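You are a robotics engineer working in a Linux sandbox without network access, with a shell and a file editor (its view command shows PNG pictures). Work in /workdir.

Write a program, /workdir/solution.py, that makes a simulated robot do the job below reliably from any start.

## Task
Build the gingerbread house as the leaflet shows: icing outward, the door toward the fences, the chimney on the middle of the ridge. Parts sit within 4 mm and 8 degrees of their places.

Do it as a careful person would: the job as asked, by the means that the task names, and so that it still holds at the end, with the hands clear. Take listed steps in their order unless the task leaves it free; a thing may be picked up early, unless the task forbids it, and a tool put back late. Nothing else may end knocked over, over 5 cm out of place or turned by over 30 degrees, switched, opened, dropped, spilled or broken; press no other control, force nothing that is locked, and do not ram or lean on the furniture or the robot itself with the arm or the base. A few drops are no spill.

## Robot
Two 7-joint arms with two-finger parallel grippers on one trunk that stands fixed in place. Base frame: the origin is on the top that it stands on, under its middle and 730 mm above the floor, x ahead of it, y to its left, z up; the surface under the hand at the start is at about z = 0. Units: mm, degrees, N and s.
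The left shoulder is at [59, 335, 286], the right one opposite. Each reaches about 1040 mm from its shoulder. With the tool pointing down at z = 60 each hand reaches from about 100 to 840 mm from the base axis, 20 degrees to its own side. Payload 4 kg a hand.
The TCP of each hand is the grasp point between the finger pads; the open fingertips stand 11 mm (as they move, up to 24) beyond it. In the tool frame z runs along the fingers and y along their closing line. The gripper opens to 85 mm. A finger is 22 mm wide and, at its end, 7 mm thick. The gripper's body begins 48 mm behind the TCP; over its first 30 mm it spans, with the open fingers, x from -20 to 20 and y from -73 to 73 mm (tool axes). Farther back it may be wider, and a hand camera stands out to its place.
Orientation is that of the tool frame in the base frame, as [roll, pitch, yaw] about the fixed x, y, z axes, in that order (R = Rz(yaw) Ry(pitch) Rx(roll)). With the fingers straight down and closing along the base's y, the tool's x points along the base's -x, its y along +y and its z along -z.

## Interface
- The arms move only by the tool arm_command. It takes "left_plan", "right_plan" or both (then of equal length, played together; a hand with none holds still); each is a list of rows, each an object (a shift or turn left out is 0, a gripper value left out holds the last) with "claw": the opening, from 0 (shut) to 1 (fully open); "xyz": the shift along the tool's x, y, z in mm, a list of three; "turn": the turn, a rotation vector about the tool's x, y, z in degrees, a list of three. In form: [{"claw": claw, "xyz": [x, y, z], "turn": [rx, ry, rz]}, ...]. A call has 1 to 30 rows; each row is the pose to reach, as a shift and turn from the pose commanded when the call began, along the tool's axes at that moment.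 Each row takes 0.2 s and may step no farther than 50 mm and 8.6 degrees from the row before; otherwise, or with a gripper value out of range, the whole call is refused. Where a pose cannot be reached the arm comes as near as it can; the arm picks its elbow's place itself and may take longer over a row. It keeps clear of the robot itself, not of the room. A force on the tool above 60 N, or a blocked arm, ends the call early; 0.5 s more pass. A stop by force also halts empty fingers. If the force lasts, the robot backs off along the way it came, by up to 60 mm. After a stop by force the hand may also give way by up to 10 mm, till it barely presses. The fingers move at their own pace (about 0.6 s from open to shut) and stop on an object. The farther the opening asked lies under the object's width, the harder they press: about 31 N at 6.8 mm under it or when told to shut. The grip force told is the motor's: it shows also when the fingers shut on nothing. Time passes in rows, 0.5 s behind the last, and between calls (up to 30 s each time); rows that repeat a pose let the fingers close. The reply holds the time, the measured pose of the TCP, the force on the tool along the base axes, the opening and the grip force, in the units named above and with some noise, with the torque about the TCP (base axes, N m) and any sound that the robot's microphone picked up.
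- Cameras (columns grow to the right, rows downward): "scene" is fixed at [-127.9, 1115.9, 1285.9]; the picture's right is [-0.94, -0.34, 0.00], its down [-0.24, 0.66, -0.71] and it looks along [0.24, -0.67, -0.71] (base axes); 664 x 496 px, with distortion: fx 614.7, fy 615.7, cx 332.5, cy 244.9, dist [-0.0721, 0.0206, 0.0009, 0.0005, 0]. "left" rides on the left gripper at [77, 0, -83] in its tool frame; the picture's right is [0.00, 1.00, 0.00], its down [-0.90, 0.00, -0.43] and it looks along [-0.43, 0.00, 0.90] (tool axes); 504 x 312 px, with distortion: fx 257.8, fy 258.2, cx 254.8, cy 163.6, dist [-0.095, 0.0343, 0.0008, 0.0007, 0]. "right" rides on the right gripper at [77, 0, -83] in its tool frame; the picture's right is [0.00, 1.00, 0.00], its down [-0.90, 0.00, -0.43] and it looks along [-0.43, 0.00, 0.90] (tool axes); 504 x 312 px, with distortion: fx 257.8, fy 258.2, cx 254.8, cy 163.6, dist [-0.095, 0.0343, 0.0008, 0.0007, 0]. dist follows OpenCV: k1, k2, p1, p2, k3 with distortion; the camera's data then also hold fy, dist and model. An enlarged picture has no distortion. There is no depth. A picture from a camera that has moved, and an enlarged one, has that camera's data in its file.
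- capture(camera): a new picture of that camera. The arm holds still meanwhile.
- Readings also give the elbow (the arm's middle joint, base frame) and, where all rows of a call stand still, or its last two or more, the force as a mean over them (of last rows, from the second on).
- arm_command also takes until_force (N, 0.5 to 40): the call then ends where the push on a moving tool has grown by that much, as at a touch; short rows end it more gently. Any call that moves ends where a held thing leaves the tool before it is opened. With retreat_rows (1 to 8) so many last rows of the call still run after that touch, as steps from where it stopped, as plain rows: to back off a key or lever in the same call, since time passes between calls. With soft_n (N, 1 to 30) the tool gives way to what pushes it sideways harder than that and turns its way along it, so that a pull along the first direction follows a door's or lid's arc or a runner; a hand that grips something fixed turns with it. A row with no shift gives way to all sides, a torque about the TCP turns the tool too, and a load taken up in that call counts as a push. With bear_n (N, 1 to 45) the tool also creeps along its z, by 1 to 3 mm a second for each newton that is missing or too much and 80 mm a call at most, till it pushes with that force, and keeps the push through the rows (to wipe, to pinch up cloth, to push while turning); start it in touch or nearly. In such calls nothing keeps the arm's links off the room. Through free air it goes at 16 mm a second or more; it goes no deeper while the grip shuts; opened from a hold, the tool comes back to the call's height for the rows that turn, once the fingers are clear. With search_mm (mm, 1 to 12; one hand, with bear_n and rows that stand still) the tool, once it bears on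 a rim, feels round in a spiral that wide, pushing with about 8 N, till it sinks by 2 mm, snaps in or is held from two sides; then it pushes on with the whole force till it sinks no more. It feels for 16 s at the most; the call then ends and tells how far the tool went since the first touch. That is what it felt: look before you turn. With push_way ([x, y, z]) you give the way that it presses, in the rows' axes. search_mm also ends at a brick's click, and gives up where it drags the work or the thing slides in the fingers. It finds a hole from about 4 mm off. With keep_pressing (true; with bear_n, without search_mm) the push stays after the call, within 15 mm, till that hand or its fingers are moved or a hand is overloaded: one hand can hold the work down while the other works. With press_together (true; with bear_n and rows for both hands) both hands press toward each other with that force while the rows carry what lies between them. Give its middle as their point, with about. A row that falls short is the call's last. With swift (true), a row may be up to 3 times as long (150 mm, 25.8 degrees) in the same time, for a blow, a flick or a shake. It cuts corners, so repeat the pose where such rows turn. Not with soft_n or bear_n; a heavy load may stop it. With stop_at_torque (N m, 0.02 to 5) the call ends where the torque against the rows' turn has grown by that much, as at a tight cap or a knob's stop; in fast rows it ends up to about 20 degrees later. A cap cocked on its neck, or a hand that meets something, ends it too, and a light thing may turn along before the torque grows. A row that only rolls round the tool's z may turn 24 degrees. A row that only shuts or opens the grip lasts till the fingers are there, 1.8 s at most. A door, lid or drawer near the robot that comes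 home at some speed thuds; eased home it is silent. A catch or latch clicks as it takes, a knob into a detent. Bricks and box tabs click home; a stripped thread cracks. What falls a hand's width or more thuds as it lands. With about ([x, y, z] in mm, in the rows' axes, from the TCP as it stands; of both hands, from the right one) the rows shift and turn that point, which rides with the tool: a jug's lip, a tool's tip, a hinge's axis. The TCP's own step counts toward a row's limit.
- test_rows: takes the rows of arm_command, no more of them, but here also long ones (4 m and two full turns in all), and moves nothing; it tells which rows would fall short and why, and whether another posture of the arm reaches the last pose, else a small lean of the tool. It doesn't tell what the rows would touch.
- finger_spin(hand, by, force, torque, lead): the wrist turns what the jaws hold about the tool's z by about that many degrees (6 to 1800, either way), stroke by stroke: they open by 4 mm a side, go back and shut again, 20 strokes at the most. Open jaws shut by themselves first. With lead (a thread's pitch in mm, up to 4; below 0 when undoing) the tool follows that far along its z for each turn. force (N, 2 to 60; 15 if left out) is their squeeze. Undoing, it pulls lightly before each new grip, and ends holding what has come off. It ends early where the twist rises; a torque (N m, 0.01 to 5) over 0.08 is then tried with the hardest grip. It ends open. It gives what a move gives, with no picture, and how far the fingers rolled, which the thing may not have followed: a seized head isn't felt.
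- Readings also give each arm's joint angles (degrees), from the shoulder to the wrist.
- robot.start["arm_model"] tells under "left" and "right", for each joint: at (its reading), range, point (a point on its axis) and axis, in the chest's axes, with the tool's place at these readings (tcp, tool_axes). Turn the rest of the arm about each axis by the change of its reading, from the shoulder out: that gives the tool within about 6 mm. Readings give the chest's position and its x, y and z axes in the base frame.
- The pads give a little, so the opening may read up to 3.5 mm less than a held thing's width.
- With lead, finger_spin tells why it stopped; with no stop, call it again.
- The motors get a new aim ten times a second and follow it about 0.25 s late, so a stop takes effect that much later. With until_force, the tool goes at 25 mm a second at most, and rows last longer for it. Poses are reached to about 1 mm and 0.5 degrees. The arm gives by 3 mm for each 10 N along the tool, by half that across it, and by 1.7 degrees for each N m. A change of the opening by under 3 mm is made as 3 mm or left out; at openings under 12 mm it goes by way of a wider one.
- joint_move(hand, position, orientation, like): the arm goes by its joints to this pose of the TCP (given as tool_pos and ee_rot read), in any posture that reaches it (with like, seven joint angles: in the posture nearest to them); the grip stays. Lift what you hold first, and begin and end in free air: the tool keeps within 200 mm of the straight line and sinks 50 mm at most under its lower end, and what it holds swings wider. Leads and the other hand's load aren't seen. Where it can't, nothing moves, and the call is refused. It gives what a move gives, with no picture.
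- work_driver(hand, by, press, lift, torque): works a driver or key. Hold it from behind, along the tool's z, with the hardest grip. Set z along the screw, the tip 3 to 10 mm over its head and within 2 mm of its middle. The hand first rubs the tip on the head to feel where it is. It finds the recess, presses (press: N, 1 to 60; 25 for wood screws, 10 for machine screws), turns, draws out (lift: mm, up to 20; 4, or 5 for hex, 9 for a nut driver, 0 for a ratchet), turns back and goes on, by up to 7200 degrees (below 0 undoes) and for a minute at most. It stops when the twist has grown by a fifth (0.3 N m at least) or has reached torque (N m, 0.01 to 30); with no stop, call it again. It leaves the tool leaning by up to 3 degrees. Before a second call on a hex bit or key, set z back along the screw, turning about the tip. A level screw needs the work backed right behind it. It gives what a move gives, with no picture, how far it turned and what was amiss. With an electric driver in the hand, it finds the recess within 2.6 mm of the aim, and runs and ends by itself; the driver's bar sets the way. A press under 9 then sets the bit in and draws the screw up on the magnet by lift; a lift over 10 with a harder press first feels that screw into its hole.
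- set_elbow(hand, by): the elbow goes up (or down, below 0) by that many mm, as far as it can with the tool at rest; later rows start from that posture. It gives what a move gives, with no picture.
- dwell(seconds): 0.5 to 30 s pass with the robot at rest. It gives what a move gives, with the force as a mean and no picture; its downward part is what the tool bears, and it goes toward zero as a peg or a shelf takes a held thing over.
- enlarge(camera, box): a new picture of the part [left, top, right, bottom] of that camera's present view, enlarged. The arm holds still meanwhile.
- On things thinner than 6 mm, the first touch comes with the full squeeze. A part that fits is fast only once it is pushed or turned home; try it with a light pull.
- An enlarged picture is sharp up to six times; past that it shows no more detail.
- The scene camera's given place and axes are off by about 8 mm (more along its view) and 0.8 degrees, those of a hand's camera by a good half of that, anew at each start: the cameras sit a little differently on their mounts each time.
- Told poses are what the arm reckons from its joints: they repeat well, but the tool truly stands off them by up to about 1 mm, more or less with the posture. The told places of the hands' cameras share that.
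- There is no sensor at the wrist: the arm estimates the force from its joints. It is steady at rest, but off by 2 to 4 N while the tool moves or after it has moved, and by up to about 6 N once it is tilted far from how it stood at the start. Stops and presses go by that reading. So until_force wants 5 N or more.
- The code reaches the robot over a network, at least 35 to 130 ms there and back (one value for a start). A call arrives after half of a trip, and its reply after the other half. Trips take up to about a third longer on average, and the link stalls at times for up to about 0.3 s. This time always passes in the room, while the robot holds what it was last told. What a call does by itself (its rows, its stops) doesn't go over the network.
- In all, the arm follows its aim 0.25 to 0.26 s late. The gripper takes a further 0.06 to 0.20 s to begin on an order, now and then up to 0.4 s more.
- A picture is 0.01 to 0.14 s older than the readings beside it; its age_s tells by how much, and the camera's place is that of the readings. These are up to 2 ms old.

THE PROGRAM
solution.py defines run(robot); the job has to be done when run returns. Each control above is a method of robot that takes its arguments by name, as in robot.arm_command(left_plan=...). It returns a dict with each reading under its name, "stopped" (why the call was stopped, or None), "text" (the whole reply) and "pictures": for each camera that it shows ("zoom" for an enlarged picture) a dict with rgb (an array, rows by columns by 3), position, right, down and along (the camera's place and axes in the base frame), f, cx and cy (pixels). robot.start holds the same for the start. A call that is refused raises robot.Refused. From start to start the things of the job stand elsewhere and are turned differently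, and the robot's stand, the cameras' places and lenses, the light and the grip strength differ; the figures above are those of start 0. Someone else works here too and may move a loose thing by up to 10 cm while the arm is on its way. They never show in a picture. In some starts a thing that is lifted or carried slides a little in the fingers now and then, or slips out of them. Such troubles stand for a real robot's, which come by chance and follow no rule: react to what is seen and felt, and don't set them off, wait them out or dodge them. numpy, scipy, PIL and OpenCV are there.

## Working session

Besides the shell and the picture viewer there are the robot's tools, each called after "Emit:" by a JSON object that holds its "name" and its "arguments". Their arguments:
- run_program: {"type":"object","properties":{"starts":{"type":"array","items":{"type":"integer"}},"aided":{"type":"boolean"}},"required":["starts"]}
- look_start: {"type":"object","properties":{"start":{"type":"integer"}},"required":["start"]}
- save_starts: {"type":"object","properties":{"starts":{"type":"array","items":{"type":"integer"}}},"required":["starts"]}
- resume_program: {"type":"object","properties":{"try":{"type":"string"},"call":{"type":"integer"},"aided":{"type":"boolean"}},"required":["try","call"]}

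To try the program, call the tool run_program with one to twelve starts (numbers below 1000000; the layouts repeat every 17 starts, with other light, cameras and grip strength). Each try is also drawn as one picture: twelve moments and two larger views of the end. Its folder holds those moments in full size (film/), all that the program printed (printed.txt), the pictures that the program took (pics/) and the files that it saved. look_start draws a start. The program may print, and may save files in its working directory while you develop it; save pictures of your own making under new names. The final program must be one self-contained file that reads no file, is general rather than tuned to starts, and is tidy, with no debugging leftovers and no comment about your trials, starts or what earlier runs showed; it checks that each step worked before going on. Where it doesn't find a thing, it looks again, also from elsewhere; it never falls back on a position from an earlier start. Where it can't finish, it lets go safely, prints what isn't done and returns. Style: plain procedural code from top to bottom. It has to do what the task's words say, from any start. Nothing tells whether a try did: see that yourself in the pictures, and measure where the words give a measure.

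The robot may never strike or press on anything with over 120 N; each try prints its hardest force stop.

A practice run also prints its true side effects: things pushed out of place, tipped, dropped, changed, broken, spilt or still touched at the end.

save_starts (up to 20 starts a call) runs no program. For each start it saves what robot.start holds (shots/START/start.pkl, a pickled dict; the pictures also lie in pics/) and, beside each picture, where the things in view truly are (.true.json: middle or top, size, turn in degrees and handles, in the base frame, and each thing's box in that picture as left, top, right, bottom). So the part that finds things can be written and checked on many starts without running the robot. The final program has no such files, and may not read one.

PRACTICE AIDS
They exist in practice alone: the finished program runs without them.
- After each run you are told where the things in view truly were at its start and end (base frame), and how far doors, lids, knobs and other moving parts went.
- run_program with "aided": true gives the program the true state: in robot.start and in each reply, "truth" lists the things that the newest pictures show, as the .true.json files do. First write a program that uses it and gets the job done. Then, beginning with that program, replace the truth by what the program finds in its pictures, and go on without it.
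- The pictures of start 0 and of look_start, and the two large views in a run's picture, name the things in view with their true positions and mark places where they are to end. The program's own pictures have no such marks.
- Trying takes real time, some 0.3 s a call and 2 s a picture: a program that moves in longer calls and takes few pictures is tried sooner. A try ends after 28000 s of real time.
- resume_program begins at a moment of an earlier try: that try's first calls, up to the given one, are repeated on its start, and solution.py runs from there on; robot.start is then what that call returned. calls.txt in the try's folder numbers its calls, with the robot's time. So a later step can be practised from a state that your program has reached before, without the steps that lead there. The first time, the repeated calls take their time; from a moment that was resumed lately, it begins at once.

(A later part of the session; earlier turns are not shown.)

Emit:
{"name": "run_program", "arguments": {"starts": [0,1,2,5,10,11,12,16], "aided": true}}

```text
start 0: the program ran to its end; ended at 105 s after 67 calls; force stops 0; side effects: none; picture: runs/008_start0/film.png
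truly, at the start (base frame, mm): door gable middle [470.0, 240.0, 76.0], turned -90.0 degrees; window gable middle [472.0, -300.0, 76.0], turned -90.0 degrees; gingerbread wall middle [412.0, 230.0, 49.0], turned -90.0 degrees; gingerbread wall middle [412.0, -290.0, 49.0], turned -90.0 degrees; gingerbread fir middle [357.0, 290.0, 53.0], turned -90.0 degrees; gingerbread fir middle [357.0, -350.0, 53.0], turned -90.0 degrees; gingerbread fence middle [357.0, 180.0, 32.0], turned -90.0 degrees; gingerbread fence middle [357.0, -240.0, 32.0], turned -90.0 degrees; gingerbread roof middle [220.0, 216.0, 25.0], turned 135.0 degrees; gingerbread roof middle [220.0, -282.0, 25.0], turned -8.0 degrees; gingerbread chimney middle [181.0, 346.0, 17.0], turned 172.0 degrees; candy lamp middle [267.0, -385.0, 50.0], turned -90.0 degrees; gingerbread leaflet middle [640.0, 44.0, 133.0], turned -97.0 degrees; red t-shirt middle [669.0, -317.0, 31.0], its own corners (two of the hem, then the upper outer ends) [[646.0, -346.0, 1.0], [654.0, -283.0, 1.0], [645.0, -230.0, 1.0], [707.0, -356.0, 1.0]], the middle of its top edge [681.0, -295.0, 58.0], 20% lying open; slotted base middle [332.0, -30.0, 23.0], turned -90.0 degrees; pastry board middle [357.0, -30.0, 13.0], turned -90.0 degrees
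truly, at the end (base frame, mm): door gable middle [470.0, 240.0, 76.0], turned -90.0 degrees; window gable middle [472.0, -300.0, 76.0], turned -90.0 degrees; gingerbread wall middle [412.0, 230.0, 49.0], turned -90.0 degrees; gingerbread wall middle [412.0, -290.0, 49.0], turned -90.0 degrees; gingerbread fir middle [357.0, 290.0, 53.0], turned -90.0 degrees; gingerbread fir middle [357.0, -350.0, 53.0], turned -90.0 degrees; gingerbread fence middle [357.0, 180.0, 32.0], turned -90.0 degrees; gingerbread fence middle [357.0, -240.0, 32.0], turned -90.0 degrees; gingerbread roof middle [220.0, 216.0, 25.0], turned 135.0 degrees; gingerbread roof middle [220.0, -282.0, 25.0], turned -8.0 degrees; gingerbread chimney middle [181.0, 346.0, 17.0], turned 172.0 degrees; candy lamp middle [267.0, -385.0, 50.0], turned -90.0 degrees; slotted base middle [332.0, -30.0, 23.0], turned -90.0 degrees; gingerbread leaflet middle [640.0, 44.0, 133.0], turned -97.0 degrees; pastry board middle [357.0, -30.0, 13.0], turned -90.0 degrees; red t-shirt middle [669.0, -317.0, 31.0], its own corners (two of the hem, then the upper outer ends) [[646.0, -346.0, 1.0], [654.0, -283.0, 1.0], [645.0, -230.0, 1.0], [707.0, -356.0, 1.0]], the middle of its top edge [681.0, -295.0, 58.0], 20% lying open
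truly, parts that move: top right linen drawer slides from 0 (shut) to 304 (open) mm: 0 at the start, 0 to 0 on the way, 0 at the end

start 1: the program ran to its end; ended at 101 s after 67 calls; force stops 0; side effects: none; picture: runs/008_start1/film.png
truly, at the start (base frame, mm): door gable middle [470.0, 240.0, 76.0], turned -90.0 degrees; window gable middle [472.0, -300.0, 76.0], turned -90.0 degrees; gingerbread wall middle [412.0, 230.0, 49.0], turned -90.0 degrees; gingerbread wall middle [412.0, -290.0, 49.0], turned -90.0 degrees; gingerbread fir middle [357.0, 290.0, 53.0], turned -90.0 degrees; gingerbread fir middle [357.0, -350.0, 53.0], turned -90.0 degrees; gingerbread fence middle [357.0, 180.0, 32.0], turned -90.0 degrees; gingerbread fence middle [357.0, -240.0, 32.0], turned -90.0 degrees; gingerbread roof middle [260.0, 180.0, 25.0], turned 85.0 degrees; gingerbread roof middle [222.0, -282.0, 25.0], turned -125.0 degrees; gingerbread chimney middle [359.0, 350.0, 36.0], turned -33.0 degrees; candy lamp middle [267.0, -385.0, 50.0], turned -90.0 degrees; red t-shirt middle [669.0, -317.0, 31.0], its own corners (two of the hem, then the upper outer ends) [[646.0, -346.0, 1.0], [654.0, -282.0, 1.0], [646.0, -230.0, 6.0], [707.0, -356.0, 1.0]], the middle of its top edge [681.0, -296.0, 58.0], 19% lying open; gingerbread leaflet middle [638.0, -24.0, 133.0], turned -85.0 degrees; slotted base middle [332.0, -30.0, 23.0], turned -90.0 degrees; pastry board middle [357.0, -30.0, 13.0], turned -90.0 degrees
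truly, at the end (base frame, mm): door gable middle [470.0, 240.0, 76.0], turned -90.0 degrees; window gable middle [472.0, -300.0, 76.0], turned -90.0 degrees; gingerbread wall middle [412.0, 230.0, 49.0], turned -90.0 degrees; gingerbread wall middle [412.0, -290.0, 49.0], turned -90.0 degrees; gingerbread fir middle [357.0, 290.0, 53.0], turned -90.0 degrees; gingerbread fir middle [357.0, -350.0, 53.0], turned -90.0 degrees; gingerbread fence middle [357.0, 180.0, 32.0], turned -90.0 degrees; gingerbread fence middle [357.0, -240.0, 32.0], turned -90.0 degrees; gingerbread roof middle [260.0, 180.0, 25.0], turned 85.0 degrees; gingerbread roof middle [222.0, -282.0, 25.0], turned -125.0 degrees; gingerbread chimney middle [359.0, 350.0, 36.0], turned -33.0 degrees; candy lamp middle [267.0, -385.0, 50.0], turned -90.0 degrees; slotted base middle [332.0, -30.0, 23.0], turned -90.0 degrees; pastry board middle [357.0, -30.0, 13.0], turned -90.0 degrees; gingerbread leaflet middle [638.0, -24.0, 133.0], turned -85.0 degrees; red t-shirt middle [669.0, -317.0, 31.0], its own corners (two of the hem, then the upper outer ends) [[646.0, -346.0, 1.0], [654.0, -282.0, 1.0], [646.0, -230.0, 6.0], [707.0, -356.0, 1.0]], the middle of its top edge [681.0, -296.0, 58.0], 19% lying open
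truly, parts that move: top right linen drawer slides from 0 (shut) to 304 (open) mm: 0 at the start, 0 to 0 on the way, 0 at the end
   stopped stopped in row 12 (left hand): the arm was blocked (forearm on something outside); the commanded pose is now the measured one

start 2: the program ran to its end; ended at 61 s after 37 calls; force stops 0; side effects: none; picture: runs/008_start2/film.png
truly, at the start (base frame, mm): door gable middle [470.0, 240.0, 76.0], turned -90.0 degrees; window gable middle [472.0, -300.0, 76.0], turned -90.0 degrees; gingerbread wall middle [412.0, 230.0, 49.0], turned -90.0 degrees; gingerbread wall middle [412.0, -290.0, 49.0], turned -90.0 degrees; gingerbread fir middle [357.0, 290.0, 53.0], turned -90.0 degrees; gingerbread fir middle [357.0, -350.0, 53.0], turned -90.0 degrees; gingerbread fence middle [357.0, 180.0, 32.0], turned -90.0 degrees; gingerbread fence middle [357.0, -240.0, 32.0], turned -90.0 degrees; gingerbread roof middle [260.0, 171.0, 25.0], turned -81.0 degrees; gingerbread roof middle [202.0, -254.0, 24.0], turned 135.0 degrees; gingerbread chimney middle [375.0, 356.0, 36.0], turned -31.0 degrees; candy lamp middle [267.0, -385.0, 50.0], turned -90.0 degrees; gingerbread leaflet middle [654.0, 13.0, 133.0], turned -94.0 degrees; slotted base middle [332.0, -30.0, 23.0], turned -90.0 degrees; pastry board middle [357.0, -30.0, 13.0], turned -90.0 degrees; red t-shirt middle [669.0, -317.0, 31.0], its own corners (two of the hem, then the upper outer ends) [[646.0, -346.0, 1.0], [654.0, -283.0, 1.0], [645.0, -230.0, 1.0], [707.0, -356.0, 1.0]], the middle of its top edge [681.0, -295.0, 58.0], 20% lying open
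truly, at the end (base frame, mm): door gable middle [470.0, 240.0, 76.0], turned -90.0 degrees; window gable middle [472.0, -300.0, 76.0], turned -90.0 degrees; gingerbread wall middle [412.0, 230.0, 49.0], turned -90.0 degrees; gingerbread wall middle [412.0, -290.0, 49.0], turned -90.0 degrees; gingerbread fir middle [357.0, 290.0, 53.0], turned -90.0 degrees; gingerbread fir middle [357.0, -350.0, 53.0], turned -90.0 degrees; gingerbread fence middle [357.0, 180.0, 32.0], turned -90.0 degrees; gingerbread fence middle [357.0, -240.0, 32.0], turned -90.0 degrees; gingerbread roof middle [260.0, 171.0, 25.0], turned -81.0 degrees; gingerbread roof middle [202.0, -254.0, 24.0], turned 135.0 degrees; gingerbread chimney middle [375.0, 356.0, 36.0], turned -31.0 degrees; candy lamp middle [267.0, -385.0, 50.0], turned -90.0 degrees; spider plant middle [590.0, 636.0, 376.0], turned -90.0 degrees; red t-shirt middle [669.0, -317.0, 31.0], its own corners (two of the hem, then the upper outer ends) [[646.0, -346.0, 1.0], [654.0, -283.0, 1.0], [645.0, -230.0, 1.0], [707.0, -356.0, 1.0]], the middle of its top edge [681.0, -295.0, 58.0], 20% lying open; top right linen drawer middle [512.0, 704.0, 46.0], slid to 0.0 (shut 0.0, open 304.0); folded blue t-shirt middle [663.0, -564.0, 31.0], turned -89.0 degrees
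truly, parts that move: top right linen drawer slides from 0 (shut) to 304 (open) mm: 0 at the start, 0 to 0 on the way, 0 at the end

start 5: the program ran to its end; ended at 61 s after 37 calls; force stops 0; side effects: none; picture: runs/008_start5/film.png
truly, at the start (base frame, mm): door gable middle [420.0, 240.0, 76.0], turned -90.0 degrees; window gable middle [422.0, -300.0, 76.0], turned -90.0 degrees; gingerbread wall middle [362.0, 230.0, 49.0], turned -90.0 degrees; gingerbread wall middle [362.0, -290.0, 49.0], turned -90.0 degrees; gingerbread fir middle [307.0, 290.0, 53.0], turned -90.0 degrees; gingerbread fir middle [307.0, -350.0, 53.0], turned -90.0 degrees; gingerbread fence middle [307.0, 180.0, 32.0], turned -90.0 degrees; gingerbread fence middle [307.0, -240.0, 32.0], turned -90.0 degrees; gingerbread roof middle [162.0, 184.0, 25.0], turned 9.0 degrees; gingerbread roof middle [217.0, -265.0, 25.0], turned 0.0 degrees; gingerbread chimney middle [132.0, 284.0, 17.0], turned -135.0 degrees; candy lamp middle [217.0, -385.0, 50.0], turned -90.0 degrees; red t-shirt middle [619.0, -317.0, 31.0], its own corners (two of the hem, then the upper outer ends) [[596.0, -346.0, 1.0], [604.0, -283.0, 1.0], [595.0, -230.0, 1.0], [657.0, -356.0, 1.0]], the middle of its top edge [631.0, -295.0, 58.0], 20% lying open; gingerbread leaflet middle [596.0, 60.0, 133.0], turned -91.0 degrees; slotted base middle [282.0, -30.0, 23.0], turned -90.0 degrees; pastry board middle [307.0, -30.0, 13.0], turned -90.0 degrees
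truly, at the end (base frame, mm): door gable middle [420.0, 240.0, 76.0], turned -90.0 degrees; window gable middle [422.0, -300.0, 76.0], turned -90.0 degrees; gingerbread wall middle [362.0, 230.0, 49.0], turned -90.0 degrees; gingerbread wall middle [362.0, -290.0, 49.0], turned -90.0 degrees; gingerbread fir middle [307.0, 290.0, 53.0], turned -90.0 degrees; gingerbread fir middle [307.0, -350.0, 53.0], turned -90.0 degrees; gingerbread fence middle [307.0, 180.0, 32.0], turned -90.0 degrees; gingerbread fence middle [307.0, -240.0, 32.0], turned -90.0 degrees; gingerbread roof middle [162.0, 184.0, 25.0], turned 9.0 degrees; gingerbread roof middle [217.0, -265.0, 25.0], turned 0.0 degrees; gingerbread chimney middle [132.0, 284.0, 17.0], turned -135.0 degrees; candy lamp middle [217.0, -385.0, 50.0], turned -90.0 degrees; slotted base middle [282.0, -30.0, 23.0], turned -90.0 degrees; pastry board middle [307.0, -30.0, 13.0], turned -90.0 degrees; red t-shirt middle [619.0, -317.0, 31.0], its own corners (two of the hem, then the upper outer ends) [[596.0, -346.0, 1.0], [604.0, -283.0, 1.0], [595.0, -230.0, 1.0], [657.0, -356.0, 1.0]], the middle of its top edge [631.0, -295.0, 58.0], 20% lying open; top right linen drawer middle [462.0, 704.0, 46.0], slid to 0.0 (shut 0.0, open 304.0)
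truly, parts that move: top right linen drawer slides from 0 (shut) to 304 (open) mm: 0 at the start, 0 to 0 on the way, 0 at the end
   stopped stopped in row 5 (right hand): the arm was blocked (forearm on something outside); the commanded pose is now the measured one

start 10: the program ran to its end; ended at 64 s after 37 calls; force stops 0; side effects: none; picture: runs/008_start10/film.png
truly, at the start (base frame, mm): door gable middle [470.0, 240.0, 76.0], turned -90.0 degrees; window gable middle [472.0, -300.0, 76.0], turned -90.0 degrees; gingerbread wall middle [412.0, 230.0, 49.0], turned -90.0 degrees; gingerbread wall middle [412.0, -290.0, 49.0], turned -90.0 degrees; gingerbread fir middle [357.0, 290.0, 53.0], turned -90.0 degrees; gingerbread fir middle [357.0, -350.0, 53.0], turned -90.0 degrees; gingerbread fence middle [357.0, 180.0, 32.0], turned -90.0 degrees; gingerbread fence middle [357.0, -240.0, 32.0], turned -90.0 degrees; gingerbread roof middle [197.0, 199.0, 23.0], turned -123.0 degrees; gingerbread roof middle [198.0, -254.0, 23.0], turned -22.0 degrees; gingerbread chimney middle [172.0, 368.0, 17.0], turned -20.0 degrees; candy lamp middle [267.0, -385.0, 50.0], turned -90.0 degrees; gingerbread leaflet middle [654.0, 37.0, 133.0], turned -93.0 degrees; slotted base middle [332.0, -30.0, 23.0], turned -90.0 degrees; pastry board middle [357.0, -30.0, 13.0], turned -90.0 degrees; red t-shirt middle [669.0, -317.0, 31.0], its own corners (two of the hem, then the upper outer ends) [[646.0, -346.0, 1.0], [654.0, -283.0, 1.0], [645.0, -230.0, 1.0], [707.0, -356.0, 1.0]], the middle of its top edge [681.0, -295.0, 58.0], 20% lying open
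truly, at the end (base frame, mm): door gable middle [470.0, 240.0, 76.0], turned -90.0 degrees; window gable middle [472.0, -300.0, 76.0], turned -90.0 degrees; gingerbread wall middle [412.0, 230.0, 49.0], turned -90.0 degrees; gingerbread wall middle [412.0, -290.0, 49.0], turned -90.0 degrees; gingerbread fir middle [357.0, 290.0, 53.0], turned -90.0 degrees; gingerbread fir middle [357.0, -350.0, 53.0], turned -90.0 degrees; gingerbread fence middle [357.0, 180.0, 32.0], turned -90.0 degrees; gingerbread fence middle [357.0, -240.0, 32.0], turned -90.0 degrees; gingerbread roof middle [197.0, 199.0, 23.0], turned -123.0 degrees; gingerbread roof middle [198.0, -254.0, 23.0], turned -22.0 degrees; gingerbread chimney middle [172.0, 368.0, 17.0], turned -20.0 degrees; candy lamp middle [267.0, -385.0, 50.0], turned -90.0 degrees; spider plant middle [590.0, 636.0, 376.0], turned -90.0 degrees; red t-shirt middle [669.0, -317.0, 31.0], its own corners (two of the hem, then the upper outer ends) [[646.0, -346.0, 1.0], [654.0, -283.0, 1.0], [645.0, -230.0, 1.0], [707.0, -356.0, 1.0]], the middle of its top edge [681.0, -295.0, 58.0], 20% lying open; folded blue t-shirt middle [631.0, -563.0, 31.0], turned -88.0 degrees; folded yellow t-shirt middle [635.0, -567.0, 10.0], turned -89.0 degrees
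truly, parts that move: top right linen drawer slides from 0 (shut) to 304 (open) mm: 0 at the start, 0 to 0 on the way, 0 at the end

start 11: the program ran to its end; ended at 63 s after 37 calls; force stops 0; side effects: none; picture: runs/008_start11/film.png
truly, at the start (base frame, mm): door gable middle [420.0, 290.0, 76.0], turned -90.0 degrees; window gable middle [422.0, -250.0, 76.0], turned -90.0 degrees; gingerbread wall middle [362.0, 280.0, 49.0], turned -90.0 degrees; gingerbread wall middle [362.0, -240.0, 49.0], turned -90.0 degrees; gingerbread fir middle [307.0, 340.0, 53.0], turned -90.0 degrees; gingerbread fir middle [307.0, -300.0, 53.0], turned -90.0 degrees; gingerbread fence middle [307.0, 230.0, 32.0], turned -90.0 degrees; gingerbread fence middle [307.0, -190.0, 32.0], turned -90.0 degrees; gingerbread roof middle [237.0, 382.0, 25.0], turned -7.0 degrees; gingerbread roof middle [217.0, -215.0, 25.0], turned 0.0 degrees; gingerbread chimney middle [355.0, 419.0, 36.0], turned -160.0 degrees; candy lamp middle [217.0, -335.0, 50.0], turned -90.0 degrees; gingerbread leaflet middle [568.0, 71.0, 133.0], turned -91.0 degrees; red t-shirt middle [619.0, -267.0, 31.0], its own corners (two of the hem, then the upper outer ends) [[596.0, -296.0, 1.0], [604.0, -233.0, 1.0], [595.0, -180.0, 1.0], [657.0, -306.0, 1.0]], the middle of its top edge [631.0, -245.0, 58.0], 20% lying open; slotted base middle [282.0, 20.0, 23.0], turned -90.0 degrees; pastry board middle [307.0, 20.0, 13.0], turned -90.0 degrees
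truly, at the end (base frame, mm): door gable middle [420.0, 290.0, 76.0], turned -90.0 degrees; window gable middle [422.0, -250.0, 76.0], turned -90.0 degrees; gingerbread wall middle [362.0, 280.0, 49.0], turned -90.0 degrees; gingerbread wall middle [362.0, -240.0, 49.0], turned -90.0 degrees; gingerbread fir middle [307.0, 340.0, 53.0], turned -90.0 degrees; gingerbread fir middle [307.0, -300.0, 53.0], turned -90.0 degrees; gingerbread fence middle [307.0, 230.0, 32.0], turned -90.0 degrees; gingerbread fence middle [307.0, -190.0, 32.0], turned -90.0 degrees; gingerbread roof middle [237.0, 382.0, 25.0], turned -7.0 degrees; gingerbread roof middle [217.0, -215.0, 25.0], turned 0.0 degrees; gingerbread chimney middle [355.0, 419.0, 36.0], turned -160.0 degrees; candy lamp middle [217.0, -335.0, 50.0], turned -90.0 degrees; spider plant middle [540.0, 686.0, 376.0], turned -90.0 degrees; slotted base middle [282.0, 20.0, 23.0], turned -90.0 degrees; pastry board middle [307.0, 20.0, 13.0], turned -90.0 degrees; gingerbread leaflet middle [568.0, 71.0, 133.0], turned -91.0 degrees
   stopped stopped in row 4 (right hand): the arm was blocked (forearm on something outside); the commanded pose is now the measured one

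start 12: the program ran to its end; ended at 60 s after 37 calls; force stops 0; side effects: none; picture: runs/008_start12/film.png
truly, at the start (base frame, mm): door gable middle [470.0, 240.0, 76.0], turned -90.0 degrees; window gable middle [472.0, -300.0, 76.0], turned -90.0 degrees; gingerbread wall middle [412.0, 230.0, 49.0], turned -90.0 degrees; gingerbread wall middle [412.0, -290.0, 49.0], turned -90.0 degrees; gingerbread fir middle [357.0, 290.0, 53.0], turned -90.0 degrees; gingerbread fir middle [357.0, -350.0, 53.0], turned -90.0 degrees; gingerbread fence middle [357.0, 180.0, 32.0], turned -90.0 degrees; gingerbread fence middle [357.0, -240.0, 32.0], turned -90.0 degrees; gingerbread roof middle [248.0, 216.0, 25.0], turned 74.0 degrees; gingerbread roof middle [232.0, -312.0, 25.0], turned -88.0 degrees; gingerbread chimney middle [429.0, 323.0, 36.0], turned -132.0 degrees; red t-shirt middle [669.0, -317.0, 31.0], its own corners (two of the hem, then the upper outer ends) [[646.0, -346.0, 1.0], [654.0, -283.0, 1.0], [645.0, -230.0, 1.0], [707.0, -356.0, 1.0]], the middle of its top edge [681.0, -295.0, 58.0], 20% lying open; gingerbread leaflet middle [666.0, 17.0, 133.0], turned -91.0 degrees; slotted base middle [332.0, -30.0, 23.0], turned -90.0 degrees; pastry board middle [357.0, -30.0, 13.0], turned -90.0 degrees; folded blue t-shirt middle [658.0, -566.0, 31.0], turned -91.0 degrees
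truly, at the end (base frame, mm): door gable middle [470.0, 240.0, 76.0], turned -90.0 degrees; window gable middle [472.0, -300.0, 76.0], turned -90.0 degrees; gingerbread wall middle [412.0, 230.0, 49.0], turned -90.0 degrees; gingerbread wall middle [412.0, -290.0, 49.0], turned -90.0 degrees; gingerbread fir middle [357.0, 290.0, 53.0], turned -90.0 degrees; gingerbread fir middle [357.0, -350.0, 53.0], turned -90.0 degrees; gingerbread fence middle [357.0, 180.0, 32.0], turned -90.0 degrees; gingerbread fence middle [357.0, -240.0, 32.0], turned -90.0 degrees; gingerbread roof middle [248.0, 216.0, 25.0], turned 74.0 degrees; gingerbread roof middle [232.0, -312.0, 25.0], turned -88.0 degrees; gingerbread chimney middle [429.0, 323.0, 36.0], turned -132.0 degrees; candy lamp middle [267.0, -385.0, 50.0], turned -90.0 degrees; spider plant middle [590.0, 636.0, 376.0], turned -90.0 degrees; red t-shirt middle [669.0, -317.0, 31.0], its own corners (two of the hem, then the upper outer ends) [[646.0, -346.0, 1.0], [654.0, -283.0, 1.0], [645.0, -230.0, 1.0], [707.0, -356.0, 1.0]], the middle of its top edge [681.0, -295.0, 58.0], 20% lying open; folded blue t-shirt middle [658.0, -566.0, 31.0], turned -91.0 degrees; top right linen drawer middle [512.0, 704.0, 46.0], slid to 0.0 (shut 0.0, open 304.0)
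truly, parts that move: top right linen drawer slides from 0 (shut) to 304 (open) mm: 0 at the start, 0 to 0 on the way, 0 at the end

start 16: the program ran to its end; ended at 60 s after 37 calls; force stops 0; side effects: none; picture: runs/008_start16/film.png
truly, at the start (base frame, mm): door gable middle [470.0, 290.0, 76.0], turned -90.0 degrees; window gable middle [472.0, -250.0, 76.0], turned -90.0 degrees; gingerbread wall middle [412.0, 280.0, 49.0], turned -90.0 degrees; gingerbread wall middle [412.0, -240.0, 49.0], turned -90.0 degrees; gingerbread fir middle [357.0, 340.0, 53.0], turned -90.0 degrees; gingerbread fir middle [357.0, -300.0, 53.0], turned -90.0 degrees; gingerbread fence middle [357.0, 230.0, 32.0], turned -90.0 degrees; gingerbread fence middle [357.0, -190.0, 32.0], turned -90.0 degrees; gingerbread roof middle [237.0, 287.0, 25.0], turned 40.0 degrees; gingerbread roof middle [204.0, -209.0, 24.0], turned 168.0 degrees; gingerbread chimney middle [185.0, 427.0, 17.0], turned 155.0 degrees; candy lamp middle [267.0, -335.0, 50.0], turned -90.0 degrees; gingerbread leaflet middle [642.0, 61.0, 133.0], turned -81.0 degrees; slotted base middle [332.0, 20.0, 23.0], turned -90.0 degrees; pastry board middle [357.0, 20.0, 13.0], turned -90.0 degrees; red t-shirt middle [669.0, -267.0, 31.0], its own corners (two of the hem, then the upper outer ends) [[646.0, -296.0, 1.0], [654.0, -233.0, 1.0], [645.0, -180.0, 1.0], [707.0, -306.0, 1.0]], the middle of its top edge [681.0, -245.0, 58.0], 20% lying open
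truly, at the end (base frame, mm): door gable middle [470.0, 290.0, 76.0], turned -90.0 degrees; window gable middle [472.0, -250.0, 76.0], turned -90.0 degrees; gingerbread wall middle [412.0, 280.0, 49.0], turned -90.0 degrees; gingerbread wall middle [412.0, -240.0, 49.0], turned -90.0 degrees; gingerbread fir middle [357.0, 340.0, 53.0], turned -90.0 degrees; gingerbread fir middle [357.0, -300.0, 53.0], turned -90.0 degrees; gingerbread fence middle [357.0, 230.0, 32.0], turned -90.0 degrees; gingerbread fence middle [357.0, -190.0, 32.0], turned -90.0 degrees; gingerbread roof middle [237.0, 287.0, 25.0], turned 40.0 degrees; gingerbread roof middle [204.0, -209.0, 24.0], turned 168.0 degrees; gingerbread chimney middle [185.0, 427.0, 17.0], turned 155.0 degrees; candy lamp middle [267.0, -335.0, 50.0], turned -90.0 degrees; spider plant middle [590.0, 686.0, 376.0], turned -90.0 degrees; red t-shirt middle [669.0, -267.0, 31.0], its own corners (two of the hem, then the upper outer ends) [[646.0, -296.0, 1.0], [654.0, -233.0, 1.0], [645.0, -180.0, 1.0], [707.0, -306.0, 1.0]], the middle of its top edge [681.0, -245.0, 58.0], 20% lying open; folded blue t-shirt middle [663.0, -514.0, 31.0], turned -89.0 degrees; folded yellow t-shirt middle [665.0, -519.0, 10.0], turned -91.0 degrees
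```

```bash
cd /workdir; ls; ls dev runs; cat dev/mo.py; cat dev/e6.py
```

```text
dev
pics
runs
shots
solution.py
start0
dev:
base.py
e1.py
e2.py
e3.py
e4.py
e5.py
e6.py
mo.py
mont.py
vis.py

runs:
002_start1
003_start0
004_start0
005_start0
006_start1
006_start3
006_start4
006_start6
006_start7
006_start8
007_start3
008_start0
008_start1
008_start10
008_start11
008_start12
008_start16
008_start2
008_start5
import numpy as np, cv2, pickle
from scipy.spatial.transform import Rotation as Rot

S = {}
SH = {'left': np.array([59., 335, 286]), 'right': np.array([59., -335, 286])}

def keep(r):
    S['r'] = r
    return r

def rz(a): return Rot.from_euler('z', a, degrees=True).as_matrix()
def ry(a): return Rot.from_euler('y', a, degrees=True).as_matrix()
def rx(a): return Rot.from_euler('x', a, degrees=True).as_matrix()
def unit(v): return v / np.linalg.norm(v)

def pose(hand):
    r = S['r']
    return np.array(r[hand + '_tool_pos'], float), Rot.from_euler('xyz', r[hand + '_ee_rot'], degrees=True).as_matrix()

def down(yaw=0.0, tilt=0.0):
    return rz(yaw) @ ry(-tilt) @ np.diag([-1., 1, -1])

def twist(hand, p, R):
    w = p - 310 * R[:, 2] - SH[hand]
    d = np.clip(np.linalg.norm(w), 120, 734)
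    u = unit(w); up = unit(np.array([0, 0, 1.]) - u * u[2])
    al = (421 ** 2 - 314 ** 2 + d * d) / 2 / d
    f = u * (d - al) - up * np.sqrt(max(421 ** 2 - al ** 2, 0))
    ax = unit(np.cross(f, R[:, 2]))
    return np.degrees(np.arctan2(np.cross(ax, R[:, 1]) @ R[:, 2], ax @ R[:, 1])) % 360

def path(hand, p0, R0, p, R, step=40., turn=7.5):
    w = Rot.from_matrix(R0.T @ R)
    q = w.as_quat()
    tw = (np.degrees(2 * np.arctan2(q[2], q[3])) + 180) % 360 - 180
    sw = (w * Rot.from_euler('z', -tw, degrees=True)).as_rotvec(degrees=True)
    at = lambda s, tw: (p0 + (p - p0) * s, R0 @ Rot.from_rotvec(sw * s, degrees=True).as_matrix() @ rz(tw * s))
    a = np.unwrap([twist(hand, *at(s, tw)) for s in np.linspace(0, 1, 20)], period=360)
    if abs(tw) > 20: tw -= 360 * np.floor(a[-1] / 360)
    n = max(1, int(np.ceil(max(np.linalg.norm(p - p0) / step, np.hypot(np.linalg.norm(sw), tw) / turn))))
    return [at((i + 1) / n, tw) for i in range(n)]

def play(robot, hand, poses, claw=None, **kw):
    while poses:
        p0, R0 = pose(hand)
        rows = []
        for p, R in poses[:30]:
            w = Rot.from_matrix(R0.T @ R).as_rotvec(degrees=True)
            if np.linalg.norm(w) > 160: break
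            rows.append(dict(xyz=list(R0.T @ (p - p0)), turn=list(w)))
            if claw is not None: rows[-1]['claw'] = claw
        poses = poses[len(rows):]
        r = keep(robot.arm_command(**{hand + '_plan': rows}, **kw))
        if r['stopped']:
            print('   stopped', r['stopped'])
            return r
    return r

def go(robot, hand, p, R, claw=None, step=40., settle=0, **kw):
    p = np.array(p, float)
    return play(robot, hand, path(hand, *pose(hand), p, R, step) + [(p, R)] * settle, claw, **kw)

def err(hand, p, R):
    p0, R0 = pose(hand)
    return np.r_[p0 - p, Rot.from_matrix(R0 @ R.T).as_rotvec(degrees=True)].round(2)

def fine(robot, hand, p, R):
    for i in range(4):
        e = err(hand, p, R)
        print('   err', e)
        if abs(e[:3]).max() < .2 and abs(e[3:]).max() < .12: break
        go(robot, hand, p, R, settle=2)

def claw(robot, hand, c):
    r = keep(robot.arm_command(**{hand + '_plan': [dict(claw=c)] * 4}))
    return r

def state(tag, hand):
    r = S['r']
    print(tag, 't', r['t'], r[hand + '_tool_pos'], r[hand + '_ee_rot'], 'F', r[hand + '_ft_force'], 'T', r[hand + '_torque'], 'open', r[hand + '_opening'], r[hand + '_grasp_force'], 'q', r[hand + '_joint angles'])

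def truth(r, name, near=None):
    c = [t for t in r.get('truth', []) if t['name'].endswith(name)]
    if near is not None: c.sort(key=lambda t: np.linalg.norm(np.array(t['centre'])[:2] - near[:2]))
    return c[0] if c else None
CAMP = np.array([77., 0, -83]); CAMA = np.array([-0.43, 0, 0.903])
PICS = []
def snap(robot, hand, tag, pt=None, half=60):
    if pt is None:
        r = robot.capture(camera=hand); c = r['pictures'][hand]
    else:
        p, R = pose(hand); v = R.T @ (np.array(pt, float) - p - R @ CAMP)
        x, y, z = v[1], v @ np.array([-0.903, 0, -0.43]), v @ CAMA
        r2 = (x * x + y * y) / z / z; k = 1 - 0.095 * r2 + 0.0343 * r2 * r2
        u, w = 254.8 + 257.8 * x / z * k, 163.6 + 258.2 * y / z * k
        h = max(half * 258 / z, 42); u = np.clip(u, h, 504 - h); w = np.clip(w, h * .62, 312 - h * .62)
        r = robot.enlarge(camera=hand, box=[int(u - h), int(w - h * .62), int(u + h), int(w + h * .62)]); c = r['pictures']['zoom']
    PICS.append(dict(tag=tag, hand=hand, pic=c, reading={k: v for k, v in S['r'].items() if k not in ('pictures', 'text')}, truth=r['truth']))
    pickle.dump(PICS, open('views.pkl', 'wb'))

def look(robot, hand, pt, dist, yaw=0., pitch=0., off=12., tag=''):
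    R = down(yaw, pitch - 25.5 + off)
    a = rz(yaw) @ ry(-pitch) @ [0, 0, -1.]
    p = np.array(pt, float) - a * dist - R @ CAMP
    r = go(robot, hand, p, R, settle=2)
    print(tag, hand, p.round(), err(hand, p, R), 'elbow', r[hand + '_elbow'], r[hand + '_joint angles'], round(twist(hand, p, R)), file=S['f'], flush=True)
    snap(robot, hand, tag)

def park(robot, hand):
    s = 1 if hand == 'left' else -1
    go(robot, hand, [380, 380 * s, 300], down(70 * s))

def run(robot):
    S['f'] = open('log.txt', 'w')
    keep(robot.start)
    B = np.array(truth(robot.start, 'base')['centre']) + [0, 0, 11]
    ch = truth(robot.start, 'chimney')
    for hand in SH:
        r = keep(robot.set_elbow(hand=hand, by=150)); print(r['t'], r[hand + '_elbow'], r[hand + '_joint angles'], file=S['f'])
    park(robot, 'right')
    for hand, s in (('left', 1), ('right', -1)):
        look(robot, hand, [310, 0, 34], 400, 0, 0, tag='over')
        look(robot, hand, B, 300, 0, 40, tag='cal')
        look(robot, hand, B, 290, 90 * s, 25, tag='cal')
        look(robot, hand, B, 310, 180 * s, 10, tag='cal')
        look(robot, hand, B, 300, 260 * s, 15, tag='cal')
        look(robot, hand, B + [-40, 270 * s, 0], 400, 180 * s, 5, tag='top')
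        look(robot, hand, B + [20, 270 * s, 20], 350, 50 * s, 30, tag='side')
        look(robot, hand, B + [60, 270 * s, 20], 350, 20 * s, 35, tag='side')
        if ch['centre'][:2] in ([359., 350.], [181., 346.]):
            if hand == 'left':
                for yaw in (ch['yaw'] % 90 + 90, ch['yaw'] % 90 + 180):
                    look(robot, hand, ch['centre'], 290, yaw, 45, tag='chim'); snap(robot, hand, 'chim', ch['centre'])
                t = truth(robot.start, 'roof', np.array([230, 200]))
                look(robot, hand, t['centre'], 300, t['yaw'] % 180 + (180 if t['yaw'] % 180 < 100 else 0), 5, tag='roof'); snap(robot, hand, 'roof', t['centre'], 85)
                look(robot, hand, t['centre'], 300, 180, 45, tag='roof'); snap(robot, hand, 'roof', t['centre'], 40)
            else:
                look(robot, hand, [267, -385, 50], 290, -90, 50, tag='lamp'); snap(robot, hand, 'lamp', [267, -385, 50])
                look(robot, hand, [472, -300, 76], 330, -10, 45, tag='wg'); snap(robot, hand, 'wg', [472, -300, 86], 95)
                go(robot, hand, [380, -100, 240], down(0), settle=1)
                go(robot, 'left', [380, 190, 300], down(270, 45), settle=2); snap(robot, 'left', 'grip')
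                claw(robot, hand, .08); snap(robot, 'left', 'grip')
                go(robot, hand, [380, -100, 240], down(-90), settle=1); snap(robot, 'left', 'grip')
                claw(robot, hand, .5); snap(robot, 'left', 'grip')
                claw(robot, hand, 1); snap(robot, 'left', 'grip')
        park(robot, hand)
```

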